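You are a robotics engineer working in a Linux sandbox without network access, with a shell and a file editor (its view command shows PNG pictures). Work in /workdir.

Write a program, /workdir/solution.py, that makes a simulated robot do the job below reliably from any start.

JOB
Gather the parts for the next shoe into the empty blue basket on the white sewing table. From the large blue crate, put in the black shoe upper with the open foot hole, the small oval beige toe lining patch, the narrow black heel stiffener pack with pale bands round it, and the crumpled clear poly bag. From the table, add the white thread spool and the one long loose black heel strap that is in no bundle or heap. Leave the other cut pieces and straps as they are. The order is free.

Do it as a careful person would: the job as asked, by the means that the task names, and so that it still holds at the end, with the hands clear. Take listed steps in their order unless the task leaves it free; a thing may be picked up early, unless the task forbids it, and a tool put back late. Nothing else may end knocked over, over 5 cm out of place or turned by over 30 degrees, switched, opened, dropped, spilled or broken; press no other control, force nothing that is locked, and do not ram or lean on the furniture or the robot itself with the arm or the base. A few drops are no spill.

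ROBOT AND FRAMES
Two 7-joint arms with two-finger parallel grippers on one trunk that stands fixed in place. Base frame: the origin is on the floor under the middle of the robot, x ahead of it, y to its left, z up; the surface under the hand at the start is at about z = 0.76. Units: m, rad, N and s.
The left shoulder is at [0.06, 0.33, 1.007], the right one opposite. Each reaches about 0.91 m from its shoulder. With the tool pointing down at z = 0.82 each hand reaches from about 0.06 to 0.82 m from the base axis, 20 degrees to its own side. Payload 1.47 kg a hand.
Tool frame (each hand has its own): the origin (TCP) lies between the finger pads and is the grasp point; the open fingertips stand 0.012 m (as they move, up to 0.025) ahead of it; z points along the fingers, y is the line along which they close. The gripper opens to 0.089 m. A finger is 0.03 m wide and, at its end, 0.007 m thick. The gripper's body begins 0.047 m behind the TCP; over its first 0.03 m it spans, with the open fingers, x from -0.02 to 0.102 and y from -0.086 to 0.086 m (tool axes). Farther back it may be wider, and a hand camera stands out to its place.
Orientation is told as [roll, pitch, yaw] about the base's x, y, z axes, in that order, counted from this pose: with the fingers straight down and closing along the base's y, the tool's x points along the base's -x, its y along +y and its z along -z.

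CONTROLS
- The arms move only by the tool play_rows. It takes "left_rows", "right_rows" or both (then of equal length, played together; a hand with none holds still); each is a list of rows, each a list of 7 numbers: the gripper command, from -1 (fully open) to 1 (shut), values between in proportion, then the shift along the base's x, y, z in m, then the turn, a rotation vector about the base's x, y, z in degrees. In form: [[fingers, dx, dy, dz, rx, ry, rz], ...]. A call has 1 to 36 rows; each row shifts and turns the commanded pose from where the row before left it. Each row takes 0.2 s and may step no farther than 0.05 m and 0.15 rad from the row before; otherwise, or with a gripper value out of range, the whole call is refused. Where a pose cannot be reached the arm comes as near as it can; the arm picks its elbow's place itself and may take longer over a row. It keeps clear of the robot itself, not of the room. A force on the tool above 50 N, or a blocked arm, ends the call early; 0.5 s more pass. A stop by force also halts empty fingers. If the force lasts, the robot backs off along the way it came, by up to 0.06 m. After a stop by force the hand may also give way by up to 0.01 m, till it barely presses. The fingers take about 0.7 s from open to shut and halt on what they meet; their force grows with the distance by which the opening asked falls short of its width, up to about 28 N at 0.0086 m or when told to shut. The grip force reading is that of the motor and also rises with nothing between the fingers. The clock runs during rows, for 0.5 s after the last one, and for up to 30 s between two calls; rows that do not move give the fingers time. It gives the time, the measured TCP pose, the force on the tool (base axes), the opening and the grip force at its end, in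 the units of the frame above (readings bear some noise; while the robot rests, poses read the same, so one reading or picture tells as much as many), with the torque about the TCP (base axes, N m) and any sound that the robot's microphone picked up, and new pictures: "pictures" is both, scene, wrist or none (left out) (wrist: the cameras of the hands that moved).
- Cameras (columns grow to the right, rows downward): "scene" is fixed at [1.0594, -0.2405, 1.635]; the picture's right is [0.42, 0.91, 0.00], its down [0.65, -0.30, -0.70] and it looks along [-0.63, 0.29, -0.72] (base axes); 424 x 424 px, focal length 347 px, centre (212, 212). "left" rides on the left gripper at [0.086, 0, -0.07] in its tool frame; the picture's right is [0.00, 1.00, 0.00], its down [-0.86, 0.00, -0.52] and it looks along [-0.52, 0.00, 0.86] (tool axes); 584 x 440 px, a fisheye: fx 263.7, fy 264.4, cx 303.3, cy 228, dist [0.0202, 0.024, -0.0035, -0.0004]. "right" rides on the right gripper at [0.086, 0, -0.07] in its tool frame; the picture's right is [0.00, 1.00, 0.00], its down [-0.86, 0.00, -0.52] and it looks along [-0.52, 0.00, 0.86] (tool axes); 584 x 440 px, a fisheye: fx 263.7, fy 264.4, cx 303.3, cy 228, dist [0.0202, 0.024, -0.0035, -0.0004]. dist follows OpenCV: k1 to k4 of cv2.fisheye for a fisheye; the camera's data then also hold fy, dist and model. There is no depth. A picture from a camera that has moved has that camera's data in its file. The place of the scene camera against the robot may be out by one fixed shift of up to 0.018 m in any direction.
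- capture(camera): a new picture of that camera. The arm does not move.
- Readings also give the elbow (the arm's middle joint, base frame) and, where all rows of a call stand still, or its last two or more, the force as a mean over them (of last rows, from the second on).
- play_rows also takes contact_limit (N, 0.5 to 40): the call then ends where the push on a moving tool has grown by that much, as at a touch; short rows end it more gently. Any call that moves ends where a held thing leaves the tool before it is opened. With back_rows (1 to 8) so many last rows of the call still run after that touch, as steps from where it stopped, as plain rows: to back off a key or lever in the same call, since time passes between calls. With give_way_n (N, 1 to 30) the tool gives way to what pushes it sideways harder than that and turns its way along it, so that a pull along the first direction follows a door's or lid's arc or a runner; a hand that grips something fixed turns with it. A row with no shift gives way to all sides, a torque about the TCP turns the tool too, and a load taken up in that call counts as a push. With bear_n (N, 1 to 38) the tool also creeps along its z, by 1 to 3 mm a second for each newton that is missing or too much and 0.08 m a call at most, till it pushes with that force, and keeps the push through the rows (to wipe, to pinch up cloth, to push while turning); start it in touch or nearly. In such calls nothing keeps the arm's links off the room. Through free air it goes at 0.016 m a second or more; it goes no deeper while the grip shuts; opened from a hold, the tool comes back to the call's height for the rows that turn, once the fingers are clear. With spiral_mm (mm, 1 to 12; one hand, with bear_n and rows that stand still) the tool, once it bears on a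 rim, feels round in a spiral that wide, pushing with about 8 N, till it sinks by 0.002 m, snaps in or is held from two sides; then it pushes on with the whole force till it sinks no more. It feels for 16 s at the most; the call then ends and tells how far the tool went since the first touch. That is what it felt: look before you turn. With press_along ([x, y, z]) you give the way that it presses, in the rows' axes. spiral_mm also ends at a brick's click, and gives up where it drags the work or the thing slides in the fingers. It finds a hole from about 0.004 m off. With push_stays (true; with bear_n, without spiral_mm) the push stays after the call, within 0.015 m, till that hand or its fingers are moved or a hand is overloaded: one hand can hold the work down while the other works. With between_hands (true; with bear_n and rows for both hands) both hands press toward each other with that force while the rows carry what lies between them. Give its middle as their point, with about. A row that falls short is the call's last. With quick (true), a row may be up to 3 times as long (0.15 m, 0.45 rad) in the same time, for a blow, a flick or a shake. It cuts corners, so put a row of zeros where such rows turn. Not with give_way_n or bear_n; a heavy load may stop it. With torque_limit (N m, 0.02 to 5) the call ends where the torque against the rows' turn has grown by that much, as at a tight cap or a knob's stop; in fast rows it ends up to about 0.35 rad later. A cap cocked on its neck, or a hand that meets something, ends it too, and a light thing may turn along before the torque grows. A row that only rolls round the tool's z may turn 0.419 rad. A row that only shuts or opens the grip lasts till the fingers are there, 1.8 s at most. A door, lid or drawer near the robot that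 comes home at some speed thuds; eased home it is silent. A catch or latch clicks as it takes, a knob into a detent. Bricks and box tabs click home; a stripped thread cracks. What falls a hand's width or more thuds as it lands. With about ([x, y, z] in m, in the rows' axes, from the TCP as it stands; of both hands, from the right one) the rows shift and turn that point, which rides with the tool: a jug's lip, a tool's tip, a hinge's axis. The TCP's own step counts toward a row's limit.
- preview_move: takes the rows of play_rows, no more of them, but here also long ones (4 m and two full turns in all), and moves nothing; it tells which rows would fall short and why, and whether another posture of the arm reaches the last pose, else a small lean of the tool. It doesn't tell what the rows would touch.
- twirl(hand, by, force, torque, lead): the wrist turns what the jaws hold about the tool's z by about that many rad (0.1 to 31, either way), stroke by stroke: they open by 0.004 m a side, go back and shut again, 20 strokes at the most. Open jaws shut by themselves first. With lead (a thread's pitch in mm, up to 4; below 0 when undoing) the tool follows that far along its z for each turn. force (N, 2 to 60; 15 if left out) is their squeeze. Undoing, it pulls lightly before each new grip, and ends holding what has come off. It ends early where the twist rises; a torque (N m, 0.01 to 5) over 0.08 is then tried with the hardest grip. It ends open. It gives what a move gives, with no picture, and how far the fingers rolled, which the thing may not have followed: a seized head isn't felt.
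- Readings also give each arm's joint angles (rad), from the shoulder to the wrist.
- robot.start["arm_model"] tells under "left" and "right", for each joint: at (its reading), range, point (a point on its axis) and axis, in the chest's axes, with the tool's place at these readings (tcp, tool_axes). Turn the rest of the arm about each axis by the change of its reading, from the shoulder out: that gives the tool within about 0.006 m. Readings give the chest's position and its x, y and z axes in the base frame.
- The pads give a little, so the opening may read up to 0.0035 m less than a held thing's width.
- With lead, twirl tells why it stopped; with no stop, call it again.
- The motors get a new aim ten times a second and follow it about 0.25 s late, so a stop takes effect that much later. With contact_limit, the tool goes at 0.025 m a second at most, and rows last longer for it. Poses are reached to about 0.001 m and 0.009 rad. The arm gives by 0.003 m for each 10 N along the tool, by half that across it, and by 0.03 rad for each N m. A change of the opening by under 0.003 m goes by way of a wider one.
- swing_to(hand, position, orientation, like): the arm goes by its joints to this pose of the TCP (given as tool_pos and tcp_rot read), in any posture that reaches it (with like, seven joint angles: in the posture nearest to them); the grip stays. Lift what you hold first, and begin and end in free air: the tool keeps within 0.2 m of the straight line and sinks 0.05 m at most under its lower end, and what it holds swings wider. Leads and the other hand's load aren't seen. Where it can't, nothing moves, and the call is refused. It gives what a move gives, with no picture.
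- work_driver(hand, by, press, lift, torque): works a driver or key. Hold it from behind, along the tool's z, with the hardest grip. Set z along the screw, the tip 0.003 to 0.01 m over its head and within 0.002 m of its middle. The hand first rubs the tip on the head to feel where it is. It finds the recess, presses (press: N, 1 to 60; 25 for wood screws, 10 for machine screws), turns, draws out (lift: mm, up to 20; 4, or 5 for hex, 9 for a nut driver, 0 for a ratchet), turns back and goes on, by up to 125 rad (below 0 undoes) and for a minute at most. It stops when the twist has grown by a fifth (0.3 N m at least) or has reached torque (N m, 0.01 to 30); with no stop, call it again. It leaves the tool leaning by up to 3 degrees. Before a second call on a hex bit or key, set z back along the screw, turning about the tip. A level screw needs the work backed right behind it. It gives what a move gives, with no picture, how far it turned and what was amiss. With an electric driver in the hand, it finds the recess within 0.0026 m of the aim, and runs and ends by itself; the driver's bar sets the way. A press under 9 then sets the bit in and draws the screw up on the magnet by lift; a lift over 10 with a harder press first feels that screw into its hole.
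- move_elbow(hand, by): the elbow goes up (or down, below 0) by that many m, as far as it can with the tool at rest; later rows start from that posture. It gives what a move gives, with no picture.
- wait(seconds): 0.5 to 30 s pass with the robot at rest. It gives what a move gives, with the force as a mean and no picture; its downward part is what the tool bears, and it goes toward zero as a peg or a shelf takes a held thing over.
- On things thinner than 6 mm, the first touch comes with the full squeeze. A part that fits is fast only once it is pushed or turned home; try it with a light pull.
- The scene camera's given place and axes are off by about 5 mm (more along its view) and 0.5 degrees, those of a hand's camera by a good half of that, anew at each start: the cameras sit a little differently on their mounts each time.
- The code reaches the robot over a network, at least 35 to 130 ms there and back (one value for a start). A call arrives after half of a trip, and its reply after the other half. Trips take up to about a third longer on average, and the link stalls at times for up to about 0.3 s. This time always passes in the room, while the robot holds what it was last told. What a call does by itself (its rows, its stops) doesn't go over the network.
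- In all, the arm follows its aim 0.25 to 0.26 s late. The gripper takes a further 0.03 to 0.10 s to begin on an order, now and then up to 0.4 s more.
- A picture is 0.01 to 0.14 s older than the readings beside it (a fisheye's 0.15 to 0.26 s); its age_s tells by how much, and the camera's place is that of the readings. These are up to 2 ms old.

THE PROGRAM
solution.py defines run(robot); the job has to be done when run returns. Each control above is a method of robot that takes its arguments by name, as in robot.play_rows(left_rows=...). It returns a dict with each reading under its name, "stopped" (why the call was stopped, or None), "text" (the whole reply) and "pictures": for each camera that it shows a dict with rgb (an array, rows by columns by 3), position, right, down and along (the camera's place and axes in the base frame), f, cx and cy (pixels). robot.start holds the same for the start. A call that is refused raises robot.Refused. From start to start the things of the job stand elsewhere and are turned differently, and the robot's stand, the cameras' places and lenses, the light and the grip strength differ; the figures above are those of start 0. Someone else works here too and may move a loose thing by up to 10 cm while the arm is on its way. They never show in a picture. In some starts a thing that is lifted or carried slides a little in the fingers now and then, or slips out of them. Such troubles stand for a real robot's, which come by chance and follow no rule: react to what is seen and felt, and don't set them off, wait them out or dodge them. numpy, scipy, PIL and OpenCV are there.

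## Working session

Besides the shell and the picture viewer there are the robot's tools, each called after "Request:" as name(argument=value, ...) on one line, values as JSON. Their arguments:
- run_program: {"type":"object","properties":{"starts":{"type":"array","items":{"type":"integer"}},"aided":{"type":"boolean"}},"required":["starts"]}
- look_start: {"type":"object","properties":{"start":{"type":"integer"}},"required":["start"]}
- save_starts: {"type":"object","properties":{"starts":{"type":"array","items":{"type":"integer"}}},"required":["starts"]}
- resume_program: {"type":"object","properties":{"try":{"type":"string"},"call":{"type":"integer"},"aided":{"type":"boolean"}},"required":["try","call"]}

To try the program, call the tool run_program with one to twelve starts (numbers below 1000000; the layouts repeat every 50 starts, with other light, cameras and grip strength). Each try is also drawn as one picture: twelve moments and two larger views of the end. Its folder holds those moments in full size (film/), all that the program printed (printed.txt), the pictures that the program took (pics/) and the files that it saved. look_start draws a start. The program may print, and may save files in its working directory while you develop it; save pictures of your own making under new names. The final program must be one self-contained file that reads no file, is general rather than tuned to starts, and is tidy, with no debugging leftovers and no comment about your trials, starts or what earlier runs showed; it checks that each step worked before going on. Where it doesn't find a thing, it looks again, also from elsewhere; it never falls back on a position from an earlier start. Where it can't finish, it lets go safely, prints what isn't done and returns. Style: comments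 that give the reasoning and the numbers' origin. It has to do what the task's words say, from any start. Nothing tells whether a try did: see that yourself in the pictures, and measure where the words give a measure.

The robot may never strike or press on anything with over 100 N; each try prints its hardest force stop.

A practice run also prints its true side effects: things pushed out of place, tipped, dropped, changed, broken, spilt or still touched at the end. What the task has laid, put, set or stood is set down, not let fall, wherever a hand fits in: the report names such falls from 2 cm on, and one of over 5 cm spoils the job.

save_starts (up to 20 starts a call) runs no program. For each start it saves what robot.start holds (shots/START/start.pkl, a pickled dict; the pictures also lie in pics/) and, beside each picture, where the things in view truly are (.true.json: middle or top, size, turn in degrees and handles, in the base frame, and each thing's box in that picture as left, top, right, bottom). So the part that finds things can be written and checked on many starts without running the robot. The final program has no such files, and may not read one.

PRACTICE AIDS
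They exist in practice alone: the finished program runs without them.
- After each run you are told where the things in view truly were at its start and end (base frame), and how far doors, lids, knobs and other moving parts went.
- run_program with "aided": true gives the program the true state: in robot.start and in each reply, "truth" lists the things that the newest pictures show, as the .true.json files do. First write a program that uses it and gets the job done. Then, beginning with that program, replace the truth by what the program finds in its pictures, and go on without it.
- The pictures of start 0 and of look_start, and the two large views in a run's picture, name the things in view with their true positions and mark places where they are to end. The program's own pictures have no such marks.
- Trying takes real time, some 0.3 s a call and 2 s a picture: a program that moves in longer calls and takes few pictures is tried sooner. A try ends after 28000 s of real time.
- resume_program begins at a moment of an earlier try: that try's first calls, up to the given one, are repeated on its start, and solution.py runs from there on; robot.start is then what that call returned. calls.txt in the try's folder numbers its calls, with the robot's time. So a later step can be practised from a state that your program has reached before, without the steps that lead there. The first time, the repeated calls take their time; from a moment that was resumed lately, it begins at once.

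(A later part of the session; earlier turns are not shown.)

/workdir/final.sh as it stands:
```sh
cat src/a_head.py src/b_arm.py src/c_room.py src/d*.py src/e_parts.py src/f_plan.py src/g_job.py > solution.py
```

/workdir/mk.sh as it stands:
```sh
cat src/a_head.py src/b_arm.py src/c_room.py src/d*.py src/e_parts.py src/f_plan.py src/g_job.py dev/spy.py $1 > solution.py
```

```bash
cd /workdir && cat src/d1_pictures.py src/d2_furniture.py src/d3_finders.py
```

```text
# ---------------------------------------------------------------------------------- pictures

class Picture:
    """One picture of a hand's fisheye camera."""

    def __init__(self, data):
        self.rgb = np.array(data["rgb"], np.float32)
        self.position = np.array(data["position"], float)
        self.axes = np.array([data["right"], data["down"], data["along"]], float)
        self.focal = np.array([data["f"], data["fy"]])
        self.middle = np.array([data["cx"], data["cy"]])
        self.dist = data["dist"]
        self.white = np.percentile(self.rgb, 97)  # the gripper's white body is in every picture

    def colours(self, points):
        """What the picture shows at these points of the room."""
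        x, y, z = np.moveaxis((points - self.position) @ self.axes.T, -1, 0)
        aside = np.hypot(x, y) + 1e-9
        angle = np.arctan2(aside, z).clip(0, 1.4)
        radius = angle * np.polyval([*self.dist[::-1], 1], angle ** 2)
        pixels = np.float32(np.stack([x, y], -1) * (radius / aside)[..., None] * self.focal + self.middle)
        return cv2.remap(self.rgb, pixels, None, cv2.INTER_LINEAR, borderValue=(np.nan,) * 3)

    def passing(self, xy, z, other_z):
        """Where the lines of sight through these points at the height z pass another height."""
        return self.position[:2] + (xy - self.position[:2]) * (self.position[2] - other_z) / (self.position[2] - z)


class Camera:
    """A hand's camera sits some millimetres off its given place; where it shows the open fingers tells how."""

    # Corners of one finger's outline as the camera's (right, down, along), with the mount true.
    FINGER = np.array([(454, 544, 1053), (460, 441, 1223), (447, 208, 1067), (518, 192, 1056), (532, 389, 730)]) / 1e4
    # Half the outline of the whole open hand, with a margin, in focal lengths from the centre.
    HAND = np.array([(0, 0.59), (0.4, 0.59), (0.32, 0.35), (0.37, 0.14), (0.45, 0.14),
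                     (0.64, 0.42), (1.2, 0.7), (0, 1)])
    OFFSETS = np.stack(np.meshgrid(*[steps(0.009, 0.001)] * 3), -1).reshape(-1, 3)

    def __init__(self):
        self.votes = np.zeros(len(self.OFFSETS))  # summed over all pictures: only the fingers stay in place

    def picture(self, data):
        """The picture with its true place; pixels that don't show the room are NaN."""
        picture = Picture(data)
        start, end = self.FINGER[:-1], self.FINGER[1:]
        edge = np.linspace(start, end, 8)[1:-1]
        normal = np.cross(end, start)
        normal *= 0.0006 / np.linalg.norm(normal, axis=-1, keepdims=True)
        for mirror in ((1, 1, 1), (-1, 1, 1)):
            inner, outer = (picture.colours(picture.position + (points.reshape(-1, 3) * mirror - self.OFFSETS[:, None])
                                            @ picture.axes).mean(-1) for points in (edge - normal, edge + normal))
            self.votes += np.log((outer + 8) / (inner + 8)).clip(0, 0.8).mean(-1)
        picture.position += self.OFFSETS[self.votes.argmax()] @ picture.axes
        pixels = np.moveaxis(np.indices(picture.rgb.shape[:2])[::-1], 0, -1)
        hidden = np.uint8(np.linalg.norm((pixels - picture.middle) / picture.focal, axis=-1) > 1.13)  # black corners
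        for side in (1, -1):
            cv2.fillPoly(hidden, [np.int32(self.HAND * (side, 1) * picture.focal + picture.middle)], 1)
        picture.rgb[hidden > 0] = np.nan
        return picture


def ramp(value, low, high):
    return np.clip((value - low) / (high - low), 0, 1)


def typical(values):
    values = values[np.isfinite(values)]
    return np.median(values) if values.size else np.nan


class TopView:
    """A picture redrawn as seen from straight above, true to scale for things at the height z.

    Colours are judged by ratios, which hold under any brightness and any slight cast; the 30
    in their denominators calms dark pixels. keep, if given, tells which places are to be shown.
    """

    def __init__(self, picture, centre, reach, z, cell=0.002, keep=None):
        self.z, self.cell = z, cell
        self.xy = centre + np.stack(np.meshgrid(steps(reach, cell), steps(reach, cell), indexing="ij"), -1)
        rgb = picture.colours(with_z(self.xy, z))
        if keep:
            rgb[~keep(self.xy)] = np.nan
        self.r, self.g, self.b = r, g, b = np.moveaxis(rgb, -1, 0)
        self.light = (r + g + b) / 3
        self.shown = np.isfinite(self.light)
        self.warmth = (r - b) / (r + b + 30)  # beige 0.2, grey and black 0, the blue plastic -0.5
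        self.redness = (r - g) / (r + g + 30)
        self.blueness = ramp(-self.warmth, 0.12, 0.32)
        self.blue = self.blueness > 0.5
        self.red = r > 1.8 * np.maximum(g, b) + 20

    def blur(self, image, size):
        """Smooth over the shown cells only."""
        known = np.isfinite(image)
        total, weight = (cv2.GaussianBlur(np.float32(layer), (0, 0), size / self.cell)
                         for layer in (np.where(known, image, 0), known))
        return np.where(known, total / np.maximum(weight, 1e-6), np.nan)

    def disc(self, diameter):
        return cv2.getStructuringElement(cv2.MORPH_ELLIPSE, (2 * round(diameter / 2 / self.cell) + 1,) * 2)

    def shape(self, mask, operation, size):
        """Open, close or widen a mask with a disc of this diameter."""
        return cv2.morphologyEx(np.uint8(mask), operation, self.disc(size)) > 0

    def blobs(self, mask, least, most):
        """The mask's pieces with an area in this range, largest first: (its mask, the box round it)."""
        _, labels, stats, _ = cv2.connectedComponentsWithStats(np.uint8(mask))
        areas = stats[1:, cv2.CC_STAT_AREA] * self.cell ** 2
        for index in np.argsort(-areas):
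            if least <= areas[index] <= most:
                piece = labels == index + 1
                yield piece, box_round(self.xy[piece], self.cell, self.z)

    def bordered(self, piece, mask, distance):
        """The share of the piece's surroundings, at about this distance, that is in the mask."""
        piece, mask = (np.pad(image, round(distance / self.cell) + 1) for image in (piece, mask))
        ring = self.shape(piece, cv2.MORPH_DILATE, 2 * distance) & ~self.shape(piece, cv2.MORPH_DILATE, distance)
        return mask[ring].mean()

    def match(self, image, pattern, measure, angles, stride):
        """Where a pattern of points scores best in an image of this view: (centre, angle, score).

        The pattern is rows by samples by (u, v), or a function that gives it already turned by
        an angle. measure gets the image's values there, one array for each row with the samples
        as its last axis, and gives a score for each sample.
        """
        def turned(angle):
            return pattern(angle) if callable(pattern) else placed(pattern, 0, angle)

        def score(values):
            return np.nan_to_num(measure(*values)).mean(-1)

        def misfit(pose):
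            cells = (pose[:2] + turned(pose[2] / lever) - self.xy[0, 0]) / self.cell
            return -score(ndimage.map_coordinates(image, np.moveaxis(cells, -1, 0), order=1, cval=np.nan))

        lever = np.linalg.norm([turned(angle) for angle in angles], axis=-1).max()
        margin, skip = int(lever / self.cell) + 1, round(stride / self.cell)
        windows = np.lib.stride_tricks.sliding_window_view(np.float32(image), (2 * margin + 1,) * 2)[::skip, ::skip]
        guesses = []
        for angle in angles:
            cells = np.round(turned(angle) / self.cell).astype(int) + margin
            scores = score([windows[..., row[:, 0], row[:, 1]] for row in cells])
            best = np.array(np.unravel_index(scores.argmax(), scores.shape)) * skip + margin
            guesses.append((scores.max(), np.r_[self.xy[tuple(best)], angle * lever]))
        fits = [optimize.minimize(misfit, pose, method="Nelder-Mead", options={
            "initial_simplex": np.vstack([pose, pose + stride / 2 * np.eye(3)]), "xatol": 2e-4, "fatol": 1e-3})
            for _, pose in sorted(guesses, key=lambda guess: -guess[0])[:4]]
        best = min(fits, key=lambda fit: fit.fun)
        return best.x[:2], best.x[2] / lever, -best.fun


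def box_round(points, cell, z):
    """The box round these level points, along their longest spread."""
    axes = np.linalg.eigh(np.cov(points.T))[1][:, ::-1]
    own = points @ axes
    centre = axes @ (own.min(0) + own.max(0)) / 2
    return Seen(centre, np.arctan2(axes[1, 0], axes[0, 0]), *(np.ptp(own, axis=0) + cell), z, z)


# ---------------------------------------------------------------------- finding the furniture

def rim_pattern(half, radius):
    """Points 0.006 inside and 0.006 outside a rounded rectangle."""
    straight = np.subtract(half, radius)
    points = [(straight * (t, s), (0, s)) for s in (-1, 1) for t in np.linspace(-1, 1, 11)]
    points += [(straight * (s, t), (s, 0)) for s in (-1, 1) for t in np.linspace(-1, 1, 9)]
    points += [(straight * np.sign(n), n) for n in heading(np.arange(22.5, 360, 45) * DEG)]
    core, normal = (np.array(column) for column in zip(*points))
    return np.array([core + (radius + offset) * normal for offset in (-0.006, 0.006)])


def find_blue(picture, outline, z, near, reach, angles):
    """(centre, angle, score) of a blue thing. The score is about 0.75 if all its outline is in view.

    outline(centre, angle) gives the pattern at the height z. Its shape changes a little with
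    the place, so the search is made again from what the first one found.
    """
    def turned(angle):
        return outline(near, angle) - near

    for radius in (reach, 0.06):
        size = np.linalg.norm([turned(angle) for angle in angles], axis=-1).max()
        view = TopView(picture, near, radius + size + 0.01, z, 0.003)
        mesh_holes = view.shape(view.blue, cv2.MORPH_CLOSE, 0.018) & ~view.blue
        near, angle, score = view.match(view.blur(np.where(mesh_holes, 1, view.blueness), 0.004), turned,
                                        lambda inner, outer: (inner - outer).clip(0), angles, 0.009)
    return near, angle, score


def find_basket(picture, near, reach):
    z = BASKET_RIM_Z - 0.009  # the rim is a roll 0.018 thick; its outline lies at half that height
    rim, foot = rim_pattern(BASKET_RIM, 0.047), rim_pattern(np.add(BASKET_FLOOR, 0.0025), 0.03)

    def outline(centre, angle):
        """Seen from the side, the foot of the nearer walls stands out beyond the rim."""
        top, bottom = placed(rim, centre, angle), picture.passing(placed(foot, centre, angle), TABLE_Z, z)
        beyond = ((bottom[1] - top[1]) * (top[1] - top[0])).sum(-1) > 0
        return np.where(beyond[:, None], bottom, top)

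    centre, angle, score = find_blue(picture, outline, z, near, reach, np.arange(0, 180, 4) * DEG)
    return Basket(centre, angle), score


def find_crate(picture, near):
    half = np.divide(CRATE_SIZE, 2)
    outline = partial(placed, rim_pattern(half, 0.045))
    centre, angle, score = find_blue(picture, outline, CRATE_RIM_Z, near, 0.25, steps(12, 2) * DEG)
    return Crate(placed(-half, centre, angle), angle), score


def find_red(picture, crate):
    """Points under the rim of the red basket."""
    view = TopView(picture, crate.to_base(np.divide(CRATE_SIZE, 2)), 0.45, RED_TOP_Z, 0.004)
    return view.xy[view.shape(view.red, cv2.MORPH_OPEN, 0.016) & (crate.inside(view.xy) > 0)]


# -------------------------------------------------------------------------- finding the parts
# Each finder gets a picture and the place and reach of the search, and gives a Seen or None.

def ground_view(picture, room, near, reach, ground, height, wall=CRATE_WALL - 0.01):
    """A top view of things of this height on the table or the crate's floor, the basket left out."""
    z = ground + height

    def keep(xy):
        kept = room.crate.on_table(xy) if ground == TABLE_Z else room.crate.inside(xy) > wall
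        for level, half in ((BASKET_RIM_Z, BASKET_RIM), (BASKET_FLOOR_Z, BASKET_FLOOR)):
            kept &= room.basket.outside(picture.passing(xy, z, level), half) > 0.004
        return kept

    return TopView(picture, near, reach, z, keep=keep)


def table_tones(view):
    """Masks of what is as pale as the table, even in shadow, and of what is black."""
    plain = view.shown & ~view.blue
    table = np.percentile(view.light[plain], 75) if plain.any() else np.nan
    pale = plain & (view.light > 0.35 * table)
    tinge = np.abs(view.warmth - typical(view.warmth[pale]))
    return pale & (tinge < 0.1), plain & (view.light < 0.3 * table) & (tinge < 0.15)


def whiter_than_table(view, size):
    """From 0 to 1, for things up to this size. The table is greenish: the spool is 0.02 redder
    than it, the brush's handle 0.01, and the straps' linings, which don't count, 0.09."""
    burnt = np.max([view.r, view.g, view.b], 0) > 249  # an overexposed place has no tint
    known = table_tones(view)[0] & ~burnt
    redder = view.blur(np.where(known, view.redness, np.nan), 0.002) - typical(view.redness[known])
    redder[view.shape(~burnt & ~(np.abs(redder) < 0.04), cv2.MORPH_DILATE, 0.004)] = np.nan
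    redder -= view.blur(redder.clip(None, 0.006), size)  # light from the blue plastic tints it unevenly
    white = np.float32(np.nan_to_num(ramp(redder, 0.005, 0.014)))
    return np.where(burnt, cv2.morphologyEx(white, cv2.MORPH_CLOSE, view.disc(0.04)), white)


def find_spool(picture, room, near, reach):
    view = ground_view(picture, room, near, reach, TABLE_Z, 0.025)
    broad = cv2.morphologyEx(whiter_than_table(view, 0.04), cv2.MORPH_OPEN, view.disc(0.026))
    circles = np.multiply.outer([0.007, 0.017, 0.034], heading(np.arange(0, 360, 15) * DEG))
    centre, _, score = view.match(view.blur(broad, 0.003), circles,
                                  lambda core, edge, table: (core + edge) / 2 - table, [0], 0.004)
    if score < 0.45:
        return None
    return Seen(centre, 0.0, 0.041, 0.041, TABLE_Z, TABLE_Z + 0.052)


def find_strap(picture, room, near, reach):
    view = ground_view(picture, room, near, reach, TABLE_Z, 0.001)
    pale, black = table_tones(view)
    # The strap is at most 0.02 wide and has bare table on both sides; bundles and heaps don't,
    # and their straps have pink linings.
    bare = view.shape(pale, cv2.MORPH_OPEN, 0.01)
    wide = view.shape(view.shape(black, cv2.MORPH_OPEN, 0.028), cv2.MORPH_DILATE, 0.01)
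    pink = view.redness - typical(view.redness[pale]) > 0.05
    pieces = [(view.bordered(piece, bare, 0.012), view.xy[piece], box)
              for piece, box in view.blobs(black & ~wide, 0.0006, 0.004)
              if 0.07 < box.length < 0.19 and view.bordered(piece, pink, 0.004) < 0.05]
    alone, points, box = max(pieces, key=lambda piece: piece[0], default=(0, None, None))
    if alone < 0.65:
        return None
    # Where one end is out of sight, the rest of the strap's 0.161 lies there.
    ends = box.to_base([(-box.length / 2 - 0.008, 0), (box.length / 2 + 0.008, 0)])
    free = [int(bare.flat[np.linalg.norm(view.xy - end, axis=-1).argmin()]) for end in ends]
    centre = box.to_base(((free[0] - free[1]) * max(0.161 - box.length, 0) / 2, 0))
    # It may lie in a curve, so the grip goes by the stretch nearest to its middle.
    distance = np.linalg.norm(points - centre, axis=-1)
    stretch = box_round(points[distance < distance.min() + 0.04], view.cell, TABLE_Z)
    along = heading(stretch.angle)
    centre = stretch.centre + along * ((centre - stretch.centre) @ along)
    return Seen(centre, stretch.angle, 0.161, 0.02, TABLE_Z, TABLE_Z + 0.003)


def beige_in(view):
    return (view.warmth - typical(view.warmth[~view.blue & ~view.red]) > 0.11) & ~view.red & (view.light > 50)


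def find_patch(picture, room, near, reach):
    pack = find_pack(picture, room, near, reach)
    for ground in (CRATE_FLOOR_Z, TABLE_Z):
        for bed in ([pack] if pack and pack.base == ground else []) + [None]:
            z = bed.top if bed else ground
            view = ground_view(picture, room, near, reach, ground, z - ground)
            for piece, box in view.blobs(view.shape(beige_in(view), cv2.MORPH_OPEN, 0.01), 0.004, 0.008):
                # An oval fills 0.8 of its box; the other cut pieces and the brush have other shapes.
                fill = piece.sum() * view.cell ** 2 / (box.length * box.width)
                fits = 0.085 < box.length < 0.128 and 0.055 < box.width < 0.078 and fill > 0.75
                if fits and (bed is None or bed.beyond(box.centre) == 0):
                    return Seen(box.centre, box.angle, box.length, box.width, z, z + 0.003, bed)
    return None


def find_pack(picture, room, near, reach):
    # Two pale bands run along its top, 0.034 apart; those of the boards under it run singly.
    bands = np.array([[(u, v) for u in steps(0.09, 0.01)] for v in (-0.017, 0.017)])
    for ground in (CRATE_FLOOR_Z, TABLE_Z):
        view = ground_view(picture, room, near, reach, ground, 0.06)
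        tone = np.float32(np.log(np.nan_to_num(view.blur(view.light, 0.001)) + 8))
        around = cv2.morphologyEx(tone, cv2.MORPH_OPEN, view.disc(0.014))
        on_black = (np.exp(around) < 0.45 * picture.white) & (np.abs(view.warmth) < 0.1)
        ridge = ramp(tone - around, 0.04, 0.24) * view.shape(on_black, cv2.MORPH_ERODE, 0.008)
        patch = view.shape(beige_in(view), cv2.MORPH_OPEN, 0.04)
        ridge[view.shape(patch, cv2.MORPH_DILATE, 0.008)] = 0.4  # the bands may run on under it
        if ridge.any():
            centre, angle, score = view.match(ridge, bands, np.minimum, np.arange(0, 180, 3) * DEG, 0.004)
            if score > 0.45:
                seen = Seen(centre, angle, 0.19, 0.066, ground, ground + 0.06)
                if ground == CRATE_FLOOR_Z and room.crate.inside(seen.outline()).min() < CRATE_WALL - 0.015:
                    seen.top += ON_RIM
                return seen
    return find_tipped_pack(picture, room, near, reach)


def find_tipped_pack(picture, room, near, reach):
    """On its side the pack shows no bands, but a plain black face of 0.19 x 0.06."""
    view = ground_view(picture, room, near, reach, TABLE_Z, 0.04)
    pale, black = table_tones(view)
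    for piece, box in view.blobs(view.shape(black, cv2.MORPH_OPEN, 0.04), 0.009, 0.022):
        if 0.16 < box.length < 0.24 and view.bordered(piece, pale, 0.016) > 0.5:
            return Seen(box.centre, box.angle, 0.19, 0.06, TABLE_Z, TABLE_Z + 0.066)

    def stands_out(core, inner, outer):  # the boards in the crate are as dark, but mottled
        face = core.mean(-1, keepdims=True)
        core, inner, outer = (ramp(np.abs(ring - face), 0.03, 0.12) for ring in (core, inner, outer))
        return (outer - inner - core) * (face < np.log(0.3 * picture.white + 8))

    rings = np.array([[(u, s * (0.03 + grow)) for s in (-1, 1) for u in steps(0.08, 0.01)]
                      + [(s * (0.095 + grow), v) for s in (-1, 1) for v in steps(0.018, 0.006)]
                      for grow in (-0.018, -0.005, 0.004)])
    fits = []
    for height in (0.066, 0.066 + ON_RIM):
        view = ground_view(picture, room, near, reach, CRATE_FLOOR_Z, height, -0.03)
        tone = view.blur(np.log(view.light + 8), 0.002)
        fits.append((*view.match(tone, rings, stands_out, np.arange(0, 180, 4) * DEG, 0.006), view.z))
    centre, angle, score, top = max(fits, key=lambda fit: fit[2])
    return Seen(centre, angle, 0.19, 0.06, CRATE_FLOOR_Z, top) if score > 0.5 else None


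def find_upper(picture, room, near, reach):
    # The foot hole is an egg of 0.113 x 0.053, blunt toward the toe and darker than its edge.
    around = np.arange(0, 360, 15) * DEG
    egg = np.array([heading(around) * (0.0565 + grow, 0.0265 + grow) for grow in (-0.004, 0.004)])
    egg[..., 1] *= 1 + 0.2 * np.cos(around)
    for ground in (CRATE_FLOOR_Z, TABLE_Z):
        view = ground_view(picture, room, near, reach, ground, 0.024)
        black = (view.light < 0.45 * picture.white) & ~view.blue & ~view.shape(view.red, cv2.MORPH_DILATE, 0.01)
        tone = view.blur(np.log(np.where(black, view.light, np.nan) + 8), 0.0015)
        if black.any():
            hole, angle, score = view.match(tone, egg, lambda inner, outer: ramp(outer - inner, 0, 0.35),
                                            np.arange(0, 360, 8) * DEG, 0.006)
            if score > 0.78:
                return Seen(hole + 0.0315 * heading(angle), angle, 0.21, 0.095, ground, ground + 0.032)
    return None


def find_bag(picture, room, near, reach):
    view = ground_view(picture, room, near, reach, CRATE_FLOOR_Z, 0.02)
    plain = ~view.blue & ~view.red & ~beige_in(view)
    black = plain & (view.light < 2.1 * typical(view.light[plain]))  # the bag is 3.5 times as light
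    for piece, box in view.blobs(view.shape(plain & view.shown & ~black, cv2.MORPH_OPEN, 0.02), 0.002, 0.022):
        if box.length < 0.19 and view.bordered(piece, black, 0.012) > 0.4:
            return Seen(box.centre, box.angle, box.length, box.width, CRATE_FLOOR_Z, CRATE_FLOOR_Z + 0.053)
    view = ground_view(picture, room, near, reach, TABLE_Z, 0.02)
    for piece, box in view.blobs(view.shape(whiter_than_table(view, 0.12) > 0.3, cv2.MORPH_OPEN, 0.04), 0.005, 0.022):
        if box.length < 0.19 and view.bordered(piece, table_tones(view)[0], 0.016) > 0.6:
            return Seen(box.centre, box.angle, box.length, box.width, TABLE_Z, TABLE_Z + 0.053)
    return None


def rim_is_covered(picture, basket):
    """Whether anything hides a stretch of the basket's rim as long as a strap is wide."""
    view = TopView(picture, basket.centre, 0.24, BASKET_RIM_Z)
    band = np.abs(basket.outside(view.xy, BASKET_RIM, 0.047) + 0.011) < 0.005  # the middle 0.01 of the rim
    return (band & view.shown & ~view.blue).sum() * view.cell ** 2 > 0.01 * 0.02


def basket_contents(picture, basket):
    """The areas of black, beige and pale things that show inside the basket."""
    z = BASKET_FLOOR_Z + 0.025
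    view = TopView(picture, basket.centre, 0.26, z,
                   keep=lambda xy: basket.outside(picture.passing(xy, z, BASKET_RIM_Z), BASKET_MOUTH) < 0)
    plain = view.shown & (view.warmth > -0.25)
    beige = plain & (view.warmth > 0.1)
    black = plain & ~beige & (view.light < 0.33 * picture.white)
    # The table shows pale through the holes of the mesh, which are under 0.012 wide.
    masks = {"black": (black, 0.004), "beige": (beige, 0.012), "pale": (plain & ~beige & ~black, 0.016)}
    return {tone: view.shape(mask, cv2.MORPH_OPEN, size).sum() * view.cell ** 2 for tone, (mask, size) in masks.items()}
```

```bash
cd /workdir && cat src/e_parts.py src/f_plan.py src/g_job.py
```

```text
# --------------------------------------------------------------------------------- the parts

@dataclass
class Pinch:
    """One way to grip a part."""
    gap: float  # opening of the fingers on the way down
    along: float = 0.0  # place on the part, from its middle
    across: float = 0.0
    turn: float = None  # of the hand from closing across the part; None if any will do
    lean: float = 0.0  # how far the hand may lean
    cost: float = 0.0
    step: float = 0.0  # how much lower the finger nearer to the part's end has to stand
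    hover: float = 0.0  # how high the fingertips stay over what a soft part lies on


@dataclass
class Part:
    name: str
    find: callable
    in_crate: bool  # where the job says that it lies
    tone: str
    area: float  # m² of that tone that it adds to the basket, at the least: a third of its own
    pinches: list
    tip: float  # how far the part may be tipped when it is set down
    depth: float  # of the TCP below a solid part's top; 0 for a soft part, pinched on its bed
    press: float  # N with which the fingertips bear on that bed while they shut, if they do
    spot: tuple  # place in the basket: toward the spool's end, toward the pack's side
    bed: float = 0.0  # how high over the floor it is let go; 0 to feel for the floor


# The basket's floor is 0.275 x 0.195. The pack (0.19 x 0.066) and the spool share one long
# side and the upper (0.21 x 0.095) takes the other, with the flat parts under it and the bag
# on it, so that nothing reaches the rim. The spool may stand on the strap and the patch lies
# on the pack, which gives the order.
SPOOL = Part("white thread spool", find_spool, False, "pale", 0.0005,
             [Pinch(0.075, lean=32 * DEG)], 2 * DEG, 0.02, 0, (0.106, 0.042))
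# Fingers that shut along the strap raise a loop that lies deep between the pads. Shutting
# across it they hold only its edges, but need less room beside the basket.
STRAP = Part("long loose heel strap", find_strap, False, "black", 0.0005,
             [Pinch(0.06, u, turn=90 * DEG) for u in steps(0.04, 0.01)]
             + [Pinch(0.035, u, turn=0, lean=16 * DEG, cost=6) for u in steps(0.06, 0.01)],
             24 * DEG, 0, 4, (-0.01, -0.04))
# The patch (0.116 long) is as wide as the pack under it, so only its ends offer an edge. One
# fingertip stands 0.007 beyond an end and pushes it; the other pins the patch, which buckles.
PATCH = Part("toe lining patch", find_patch, True, "beige", 0.002,
             [Pinch(0.07, s * 0.03, turn=90 * DEG, step=0.0015) for s in (-1, 1)]
             + [Pinch(0.085, turn=0, lean=16 * DEG, cost=6)],
             30 * DEG, 0, 7, (0.0, -0.04))
# One finger goes into the foot hole; the wall beside it runs 14 degrees off the upper's axis.
# That wall is as tall as the pads: pinched from the floor, its edge can lodge above them.
UPPER = Part("shoe upper", find_upper, True, "black", 0.005,
             [Pinch(0.055, -0.018, s * 0.035, s * 14 * DEG, 16 * DEG, hover=0.012) for s in (-1, 1)],
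             24 * DEG, 0, 0, (-0.005, -0.048))
PACK = Part("black heel stiffener pack", find_pack, True, "black", 0.005,
            [Pinch(OPEN, u, turn=0, lean=16 * DEG, cost=100 * abs(u)) for u in steps(0.05, 0.025)],
            10 * DEG, 0.01, 0, (-0.035, 0.042))
# The bag (0.03 thick where it sags) rests on the upper (0.03) while the fingers are still above
# it. Deeper down they would open into it and could hook it.
BAG = Part("empty poly bag", find_bag, True, "pale", 0.002,
           [Pinch(0.07, u, v, lean=32 * DEG) for u in steps(0.045, 0.015) for v in steps(0.03, 0.015)],
           30 * DEG, 0, 2, (-0.04, -0.04), 0.05)
PARTS = (SPOOL, STRAP, PATCH, UPPER, PACK, BAG)


# ---------------------------------------------------------------------------------- planning

MARGIN = 0.006  # a plan keeps the hand this far from the walls: their places are known to 0.004


@dataclass
class Pose:
    p: np.ndarray
    axes: np.ndarray
    gap: float
    cost: float = 0.0


def crowding(clearance, margin=MARGIN):
    """Cost of passing this near to a wall."""
    return np.where(clearance <= margin, np.inf, 4 * (1 - np.minimum(clearance, 0.026) / 0.026) ** 2)


def grips(arm, part, pinch, seen, room):
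    """The poses in which this arm can take the part with this pinch."""
    yaws = np.arange(0, 360, 20) * DEG if pinch.turn is None else seen.angle + pinch.turn + np.array([0, np.pi])
    yaw, pitch = (grid.ravel() for grid in np.meshgrid(yaws, steps(pinch.lean, 8 * DEG).round(6)))
    xy = seen.to_base((pinch.along, pinch.across))
    axes = tool_axes(yaw, pitch)
    roll = np.sign(axes[:, :2, 1] @ (xy - seen.centre)) * pinch.step / pinch.gap
    axes = axes @ rotation(np.multiply.outer(roll, [1.0, 0.0, 0.0]))
    # A soft part is met by the fingertips; when they lean, by their lower corners.
    contact = np.stack([-0.015 * np.sign(pitch), 0 * pitch, 0 * pitch + fingertip(pinch.gap)], -1)
    if part.depth:
        p = np.tile(with_z(xy, seen.top - part.depth), (len(axes), 1))
    else:
        p = with_z(xy, seen.base + pinch.hover) - np.einsum("nij,nj->ni", axes, contact)
    good = arm.can_stretch(p + 0.02 * UP, axes) & arm.can_twist(p, axes)
    footing = xy + np.multiply.outer([-1, 1], axes[:, :2, 1]) * (pinch.gap / 2 + 0.01)  # of the two fingertips
    if seen.bed:
        good &= seen.bed.beyond(footing).max(0) == 0
    if not good.any():
        return []
    p, axes, pitch, footing = p[good], axes[good], pitch[good], footing[:, good]
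    cost = pinch.cost + (pitch / (16 * DEG)) ** 2 + (np.hypot(pinch.along, pinch.across) / 0.04) ** 2
    cost += 0.1 * np.abs(arm.twist(p, axes) - np.pi)
    if part is BAG:  # a fingertip beside it could rake in one of the cut pieces
        cost += (seen.beyond(footing).max(0) / 0.004) ** 2
    # The pack may stand so near a wall that the fingers have to draw it off first.
    cost += crowding(room.hand_clearance(arm, p + (0.02 * UP if part is PACK else 0), axes, pinch.gap))
    return [Pose(p[i], axes[i], pinch.gap, cost[i]) for i in np.flatnonzero(np.isfinite(cost))]


def release_gap(part, seen, grip):
    """Opening that frees the part and still fits between the basket's walls."""
    return min(seen.width + 0.014 if part.depth else 0.06, grip.gap)


def best_place(arm, part, seen, grip, room, margin=MARGIN):
    """The pose in which the part, held like this, lies at its spot in the basket, or None."""
    basket = room.basket
    round_part = part.pinches[0].turn is None
    turns = np.arange(0, 360, 20) * DEG if round_part else basket.angle - seen.angle + np.array([0, np.pi])
    options = np.array([(du, dv, turn) for du in steps(0.012, 0.012) for dv in steps(0.016, 0.008) for turn in turns])
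    spot = np.multiply(part.spot, basket.layout) + options[:, :2]
    turn = about_z(options[:, 2])
    held = grip.p - with_z(seen.centre, seen.base)
    p = with_z(basket.to_base(spot), BASKET_FLOOR_Z + part.bed) + turn @ held
    axes, lean = arm.leaned(p + 0.02 * UP, turn @ grip.axes)
    cost = (lean / max(part.tip, 10 * DEG)) ** 2 + (np.hypot(*options[:, :2].T) / 0.012) ** 2
    cost += 0.1 * np.abs(arm.twist(p, axes) - arm.twist(grip.p, grip.axes))
    if part is BAG:  # keep its film from being pinched between a fingertip and the hard pack
        tips = basket.to_own((p + fingertip(0) * axes[..., 2])[:, :2]) * basket.layout
        cost += 4 * (tips[:, 1] > -0.025)
    gap = release_gap(part, seen, grip)
    cost += crowding(room.hand_clearance(arm, p, axes, gap), margin)
    cost[(lean > part.tip + 1e-6) | ~arm.can_twist(p, axes)] = np.inf
    best = np.argmin(cost)
    return Pose(p[best], axes[best], gap, cost[best]) if np.isfinite(cost[best]) else None


def best_grip(arms, part, seen, room):
    """(arm, grip) that serves best for both taking and placing. The first arm is preferred."""
    best, least = None, np.inf
    for extra, arm in enumerate(arms):
        options = [grip for pinch in part.pinches for grip in grips(arm, part, pinch, seen, room)]
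        for grip in options:
            grip.cost += 0 if arm.is_over(grip) else 2  # no change of mind for a small gain
        for grip in sorted(options, key=lambda grip: grip.cost)[:60]:
            if extra + grip.cost >= least:
                break
            place = best_place(arm, part, seen, grip, room)
            if place and extra + grip.cost + place.cost < least:
                best, least = (arm, grip), extra + grip.cost + place.cost
    if best is None:
        raise Setback("no arm can take it from there to the basket")
    return best


def way_out(seen, room):
    """The shortest level shift that draws the part from under the rim of either basket."""
    for distance in np.arange(0, 0.13, 0.01):
        shifts = distance * heading(np.arange(0, 360, 15) * DEG)
        clear = room.from_rims(seen.outline() + shifts[:, None]).min(-1)
        if clear.max() > 0.006:
            return with_z(shifts[np.argmax(clear)], 0.0)
    return np.zeros(3)


# ----------------------------------------------------------------------------------- the job

def viewpoint(camera, target):
    """Tool pose that puts the hand's camera at this place with the target in clear view."""
    sight = np.subtract(target, camera)
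    # The camera looks 31 degrees off the fingers' way; aiming 8 degrees short of that puts
    # the target above the part of the picture that the fingers hide.
    axes = tool_axes(np.arctan2(sight[1], sight[0]), 23 * DEG - np.arctan2(np.hypot(*sight[:2]), -sight[2]))
    return camera - axes @ (0.086, 0, -0.07), axes


class Job:
    # Places of the camera and of what it looks at, in the crate's axes; the first sees the most.
    OVER_CRATE = [((0.31, 0.19), (0.23, 0.19)), ((0.2, 0.0), (0.31, 0.14)), ((0.2, 0.42), (0.25, 0.28))]
    OVER_TABLE = [((0.29, -0.15), (0.21, -0.15)), ((0.08, 0.0), (0.02, -0.14)), ((0.13, -0.36), (0.09, -0.31))]
    # Joint angles with the elbow behind the shoulder, where the other arm's wrist never comes.
    TUCKED = (-0.3, -0.35, -0.4, 1.65, 0.3, 2.0, 1.2)

    def __init__(self, robot):
        self.robot = robot
        link = Link(robot)
        self.left = Arm(link, "left")
        self.worker, self.watcher = self.left, Arm(link, "right")
        self.basket = self.crate = self.red = self.contents = None
        self.taken_at = None  # the pose in which the part now in the hand was gripped
        self.done, self.stuck = {}, set()

    def room(self):
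        return Room(self.basket, self.crate, self.red)

    def stand_aside(self, arm):
        """Out of the other arm's way, with the whole basket in view."""
        out = np.clip(arm.side * self.basket.centre[1] + 0.42, 0.45, 0.72)
        ahead = np.interp(out, (0.6, 0.72), (0.3, 0.2))  # stretched farther, the elbow would come forward
        camera = np.array([ahead, arm.side * out, 1.25])
        arm.swing(*viewpoint(camera, with_z(self.basket.centre, BASKET_RIM_Z)), self.TUCKED)

    def employ(self, arm):
        if arm is not self.worker:
            self.stand_aside(self.worker)
            self.worker, self.watcher = self.watcher, self.worker

    def look(self, camera, target, height=1.08):
        self.worker.set_gap(OPEN)
        self.worker.reach(*viewpoint(with_z(camera, height), with_z(target, CRATE_RIM_Z)))
        return self.worker.look()

    def survey(self):
        """Find the basket on the right and the crate on the left."""
        pictures = [arm.camera.picture(self.robot.start["pictures"][arm.name]) for arm in (self.worker, self.watcher)]
        self.basket = max((find_basket(picture, *RIGHT_SIDE) for picture in pictures), key=lambda fit: fit[1])[0]
        self.stand_aside(self.watcher)
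        self.take_stock()
        for y in (0.38, 0.25, 0.5):
            picture = self.look((0.72, y), (0.64, y))
            self.crate, score = find_crate(picture, np.array([0.8, y + 0.07]))
            if score > 0.2:  # a good fit gives 0.33: its far half is out of view
                self.red = find_red(picture, self.crate)
                return
        raise Setback("the crate was not found")

    def look_in_basket(self):
        """Take the basket's place from straight above it; gives that picture."""
        for _ in range(3):
            over = self.basket.centre
            picture = self.look(over + 0.01 * heading(self.worker.bearing(over)), over, 1.13)
            fit, score = find_basket(picture, over, 0.13)
            self.basket.follow(fit if score > 0.35 else find_basket(self.watcher.look(), *RIGHT_SIDE)[0])
            if score > 0.35 and np.linalg.norm(fit.centre - over) < 0.035:
                return picture
        raise Setback("the basket was not found")

    def take_stock(self):
        """Note what lies in the basket. A soft part that has caught on a finger would seem to
        lie there too, but it also hides the rim, which passes behind the fingers."""
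        picture = self.look_in_basket()
        for _ in range(2):
            if rim_is_covered(picture, self.basket):
                self.shake_off()
                picture = self.look_in_basket()
        self.contents = basket_contents(picture, self.basket)

    def shake_off(self):
        """Over the basket's middle: let what lies there lever it off the fingers, then shake them."""
        arm, over = self.worker, self.basket.centre
        arm.set_gap(0.02)
        mouth = with_z(over, BASKET_RIM_Z + 0.01), tool_axes(arm.bearing(over) + np.pi)
        arm.carry(*mouth)
        arm.lower(BASKET_FLOOR_Z + 0.05, 3)
        arm.grip(0.08, rows=5)
        arm.grip(0.04, rows=3)
        arm.move(mouth, step=0.015)
        arm.play([[arm.fingers, 0, 0, dz, 0, 0, 0] for dz in (0.06, 0, -0.06, 0) * 3], quick=True)

    def basket_from_aside(self):
        return find_basket(self.watcher.look(), self.basket.centre, 0.13)

    def basket_has_moved(self):
        """If so, its new place is noted. From aside the fit is good to 0.012."""
        basket, score = self.basket_from_aside()
        moved = score > 0.4 and (np.linalg.norm(basket.centre - self.basket.centre) > 0.02
                                 or abs(np.sin(basket.angle - self.basket.angle)) > 0.15)
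        if moved:
            self.basket.follow(basket)
        return moved

    def outlook(self, place):
        """A picture from one of the listed places, and the place and reach of what it shows."""
        if place in self.OVER_CRATE:
            self.employ(self.left)
        camera, target = self.crate.to_base(place)
        return self.look(camera, target), self.room(), target, 0.42

    def search(self, part):
        """Where the part lies. One from the crate may also have slipped onto the table."""
        both = [place for pair in zip(self.OVER_CRATE, self.OVER_TABLE) for place in pair]
        for place in both if part.in_crate else self.OVER_TABLE:
            seen = part.find(*self.outlook(place))
            if seen:
                return seen
        raise DeadEnd("it was not found")

    def plan(self, part, seen):
        return best_grip((self.worker, self.watcher), part, seen, self.room())

    def approach(self, part):
        """Bring a hand over the part. It may have been moved meanwhile, so look from there."""
        seen, still = self.search(part), False
        arm, grip = self.plan(part, seen)
        for _ in range(4):
            self.employ(arm)
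            arm.set_gap(OPEN)
            arm.reach(with_z(grip.p[:2], seen.top + 0.11), grip.axes)
            close = part.find(arm.look(), self.room(), seen.centre, 0.24)
            if not close and still and not self.done.get(part.name):
                return seen, grip  # seen twice in the same place, and only hidden from here
            earlier, seen = seen, close or self.search(part)
            still = np.linalg.norm(seen.centre - earlier.centre) < 0.02
            arm, grip = self.plan(part, seen)
            if close and arm is self.worker and arm.is_over(grip):
                return seen, grip
        raise Setback("it was not where it had been seen")

    def take(self, part, seen, grip):
        arm = self.worker
        arm.set_gap(grip.gap)
        # Fast to 0.015 over the part's top, then by feel.
        ready = with_z(grip.p[:2], max(seen.top + fingertip(grip.gap), grip.p[2]) + 0.015)
        arm.move((with_z(grip.p[:2], arm.p[2]), grip.axes), (ready, grip.axes), step=0.025)
        if part is PACK:
            self.draw_off_wall(seen)
        if part.press:
            arm.lower(grip.p[2] - 0.015, 3)
            for _ in range(3):  # a fold that slides out between the pads ends the call early
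                if not arm.grip(0, rows=6, bear_n=part.press):
                    break
        else:
            # Less than 0.01 of the pads on the part is too little to carry it by.
            if arm.lower(grip.p[2], 4) and arm.p[2] - fingertip(min(seen.width, grip.gap)) > seen.top - 0.01:
                raise Setback("a finger met something on the way down")
            arm.grip(0)
        if part.depth:
            across = arm.axes[:2, 1]
            seen.centre = seen.centre + across * ((arm.p[:2] - seen.centre) @ across)  # the pads centre it
        self.check_hold(part)
        self.taken_at = Pose(arm.p, arm.axes, grip.gap)
        lifted = arm.p + 0.02 * UP
        out = lifted + way_out(seen, self.room())
        if part is STRAP and self.basket.outside(seen.outline(), BASKET_FLOOR).min() < 0:
            self.trial_pull(out)
        arm.move((lifted, arm.axes), (out, arm.axes), (out + 0.04 * UP, arm.axes), step=0.015)
        self.check_hold(part)

    def trial_pull(self, toward):
        """A strap that runs in under the basket may be caught in it; then the basket comes along."""
        arm = self.worker
        before = self.basket_from_aside()[0]
        arm.play(arm.rows_through([(toward, arm.axes)], 0.005)[:6])
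        if np.linalg.norm(self.basket_from_aside()[0].centre - before.centre) > 0.008:
            self.stuck.add(STRAP.name)
            raise DeadEnd("it is caught in the basket")

    def draw_off_wall(self, seen):
        """The gap between pack and crate takes a fingertip (0.007) but no whole finger (0.014)."""
        arm = self.worker
        across = heading(seen.angle + np.pi / 2)
        space = [self.crate.inside(seen.centre + s * across * seen.width / 2) - CRATE_WALL for s in (-1, 1)]
        if seen.top > CRATE_RIM_Z + 0.01 or min(space) > 0.025:
            return
        away = with_z(across if space[0] < space[1] else -across, 0.0)
        # The fingertip starts 0.006 off the pack, where a miss puts it on the crate's rounded rim
        # and not on the pack. Tilted toward the wall and bearing down, it hooks the pack's edge.
        upright, tilted = arm.axes, rotation(np.cross(UP, away) * 20 * DEG) @ arm.axes
        tip = np.array([0, -np.sign(away @ upright[:, 1]) * OPEN / 2, fingertip(OPEN)])  # in tool axes
        edge = arm.p + upright @ (0, 0, fingertip(OPEN)) - away * (seen.width / 2 + 0.006)
        arm.move((edge - tilted @ tip, tilted))
        arm.lower(arm.p[2] - 0.03, 3)
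        arm.play([[arm.fingers, *(away * 0.0006), 0, 0, 0]] * 32, bear_n=5)
        edge = arm.p + arm.axes @ tip
        arm.move((with_z(edge[:2], max(edge[2], seen.top - 0.015)) - upright @ tip, upright))

    def holds(self, part):
        # Empty fingers shut to 0.0003. The thinnest soft hold, the upper's wall, reads 0.0013,
        # and the thinnest solid one, the spool's core, 0.017.
        return self.worker.reading("finger_gap") > (0.01 if part.depth else 0.0007)

    def check_hold(self, part):
        if not self.holds(part):
            raise Setback("the fingers are empty")

    def put(self, part, seen):
        arm, grip = self.worker, self.taken_at
        # A soft part may hang straight down from the pinch, and even a strap can shove the basket.
        hang = grip.p[2] - seen.base
        if not part.depth:
            hang += np.linalg.norm(seen.outline() - grip.p[:2], axis=-1).max()
        height = BASKET_RIM_Z + hang + 0.025
        for _ in range(4):
            place = best_place(arm, part, seen, grip, self.room(), 0.0)
            if place is None:
                raise Setback("its place in the basket is out of reach")
            # Coming down from over the part's middle lays a hanging end out behind the hand.
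            middle = place.axes @ grip.axes.T @ with_z(seen.centre - grip.p[:2], 0.0)
            entry = place.p[:2] + (middle[:2] if part in (STRAP, BAG) else 0)
            arm.carry(with_z(entry, height), place.axes)
            self.check_hold(part)
            if self.basket_has_moved():
                continue
            # All by feel: the part may have slid in the fingers, or the basket from under it.
            way = with_z(entry, place.p[2] + max(hang - 0.045, 0.06)), place.p + 0.025 * UP
            if not arm.feel(*((p, arm.leaned(p, place.axes)[0]) for p in way), limit=4):
                # A soft part's hanging ends push back a little, and the pack weighs 3.7 N.
                arm.lower(place.p[2] if part.bed else BASKET_FLOOR_Z, 2 if part is SPOOL else 4)
            self.check_hold(part)
            if self.basket_has_moved():
                continue
            if arm.p[2] > place.p[2] - part.bed + 0.07:  # nothing in the basket is that high
                raise Setback("it met the basket's rim")
            return self.let_go(part, place.gap)
        raise Setback("the basket does not stay in its place")

    def let_go(self, part, gap):
        arm = self.worker
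        if not part.depth:
            arm.move((arm.p + 0.003 * UP, arm.axes))  # so that the opening fingers drag nothing
        arm.grip(gap, rows=4)
        self.taken_at = None
        arm.move((arm.p + 0.04 * UP, arm.axes), (arm.p + 0.075 * UP, arm.axes), step=0.015)

    def recover(self, part):
        """End with an empty hand in free air. A part still held goes back where it lay, or
        failing that onto whatever is under it."""
        arm, grip = self.worker, self.taken_at
        if grip and self.holds(part):
            if not arm.is_over(grip):
                tried(part.name, arm.carry, with_z(grip.p[:2], SAFE_Z + 0.05), grip.axes)
            tried(part.name, arm.lower, CRATE_FLOOR_Z, 4)
        self.taken_at = None
        arm.grip(part.pinches[0].gap, rows=4)
        arm.move((with_z(arm.p[:2], max(arm.p[2], SAFE_Z)), arm.axes), step=0.025)

    def fetch(self, part):
        seen, grip = self.approach(part)
        self.take(part, seen, grip)
        self.put(part, seen)

    def gather(self, part):
        """True once the basket shows the part. One that slips may fall into it, so look after every try."""
        before, setback = self.contents, None
        for _ in range(4):
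            setback = tried(part.name, self.fetch, part)
            if setback:
                tried(part.name, self.recover, part)
            if not tried(part.name, self.take_stock) and self.contents[part.tone] - before[part.tone] > part.area:
                return True
            if isinstance(setback, DeadEnd):
                break
        return False

    def left_outside(self):
        """The parts that a last look finds in the crate or on the table."""
        looks = [self.outlook(places[0]) for places in (self.OVER_TABLE, self.OVER_CRATE)]
        return [part for part in PARTS if part.name not in self.stuck and any(part.find(*look) for look in looks)]

    def do(self):
        self.survey()
        for part in PARTS:
            self.done[part.name] = self.gather(part)
        for part in self.left_outside():
            self.done[part.name] = self.gather(part)


def tried(what, step, *arguments):
    """Run the step; gives its setback, if it had one."""
    try:
        step(*arguments)
    except Setback as setback:
        print(f"{what}: {setback}")
        return setback
    return None


def run(robot):
    job = Job(robot)
    tried("the job", job.do)
    missing = [part.name for part in PARTS if not job.done.get(part.name)]
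    print("Not seen in the basket: " + ", ".join(missing) if missing else "All six parts are in the basket.")
```

```bash
cd /workdir && sh final.sh && python3 -m py_compile solution.py && awk 'length>120{print FILENAME": "FNR": "length}' solution.py; wc -l solution.py; cat dev/spy.py; cat dev/lg.sh; sh mk.sh; python3 -m py_compile solution.py
```

```text
1304 solution.py


# ======== temporary logging (truth, when given, is only written to the log)
import json,time
np.set_printoptions(precision=4,suppress=True,linewidth=200)
LOG=open('log.txt','w');TR=open('truth.jsonl','w');TRUTH={};LABEL=['start'];DEBUG={}
def log(*a): print(*a,file=LOG,flush=True)
class Spy:
    def __init__(s,r): s.r=r;s.start=r.start;s.Refused=r.Refused;s.n=0;s.note(r.start)
    def note(s,o):
        for t in o.get('truth',[]): TRUTH[t['name']]=t
        for k,p in (o.get('pictures') or {}).items():
            print(json.dumps(dict(cam=k,label=LABEL[0],position=list(map(float,p['position'])),truth=o.get('truth'))),file=TR,flush=True)
    def __getattr__(s,n):
        def f(**k):
            s.n+=1
            try: o=getattr(s.r,n)(**k)
            except s.Refused as e: log('REFUSED',n,e);raise
            s.note(o)
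            h='left' if 'left_rows' in k or k.get('hand')=='left' else 'right'
            if 'time' in o:
                log(s.n,'%.1f'%o['time'],n[:4],h[0],len(k.get(h+'_rows',[])),{a:b for a,b in k.items() if a in('contact_limit','bear_n','pictures')} or '',np.array(o[h+'_tool_pos']),np.degrees(o[h+'_tcp_rot']).round(),'F',o[h+'_force'],'gap',o[h+'_finger_gap'],o[h+'_grip_force'],'q',np.round(o[h+'_joint angles'],1),(o['stopped'] or '')[:90])
            if 'out of reach' in o['text']: log('   SHORT',[l for l in o['text'].split('\n') if 'out of reach' in l][0][:200])
            return o
        return f
def short(t): return t and {k:v for k,v in t.items() if k in('centre','yaw','tilt','top_z')}
def spy_part(part):
    f=part.find
    def g(*a):
        DEBUG.clear();r=f(*a);log('   FIND',part.name,r and (r.centre,round(r.angle/DEG),round(r.length,3),round(r.width,3),r.base,bool(r.bed)),{k:np.round(v,3).tolist() for k,v in DEBUG.items()},'true',short(TRUTH.get(part.name)));return r
    part.find=g
for p_ in PARTS: spy_part(p_)
def spy(name,label,after=None):
    f=getattr(Job,name)
    def g(self,*a):
        old=LABEL[0];LABEL[0]=label(*a);log('==',name,LABEL[0])
        try: return f(self,*a)
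        finally:
            LABEL[0]=old
            if after: after(self)
    setattr(Job,name,g)
def lb(self): log('   BASKET',self.basket.centre,round(self.basket.angle/DEG,1),{k:round(float(DEBUG[k]),2) for k in('basket','watch') if k in DEBUG},'true',short(TRUTH.get('blue basket')),self.contents and {k:round(float(v),4) for k,v in self.contents.items()});DEBUG.clear()
spy('search',lambda p:'search '+p.name);spy('approach',lambda p:'close '+p.name);spy('take_stock',lambda:'check',lb);spy('shake_off',lambda:'shake');spy('basket_has_moved',lambda:'watch',lb)
spy('survey',lambda:'survey',lambda self:log('   CRATE',self.crate.corner,self.crate.angle/DEG,DEBUG,short(TRUTH.get(PACK.name))));spy('left_outside',lambda:'sweep');spy('recover',lambda p:'recover '+p.name)
run_=run
def run(robot):
    t=time.time();run_(Spy(robot));print('wall %.0f'%(time.time()-t))
# compact log
sed -e 's/np.float64//g; s/array//g; s/  */ /g; s/stopped in row \([0-9]*\) (.* hand): the force on the tool changed.*/touch \1/; s/contact_limit/lim/; s/black heel stiffener //' $1/log.txt | cut -c1-${2:-190}
```

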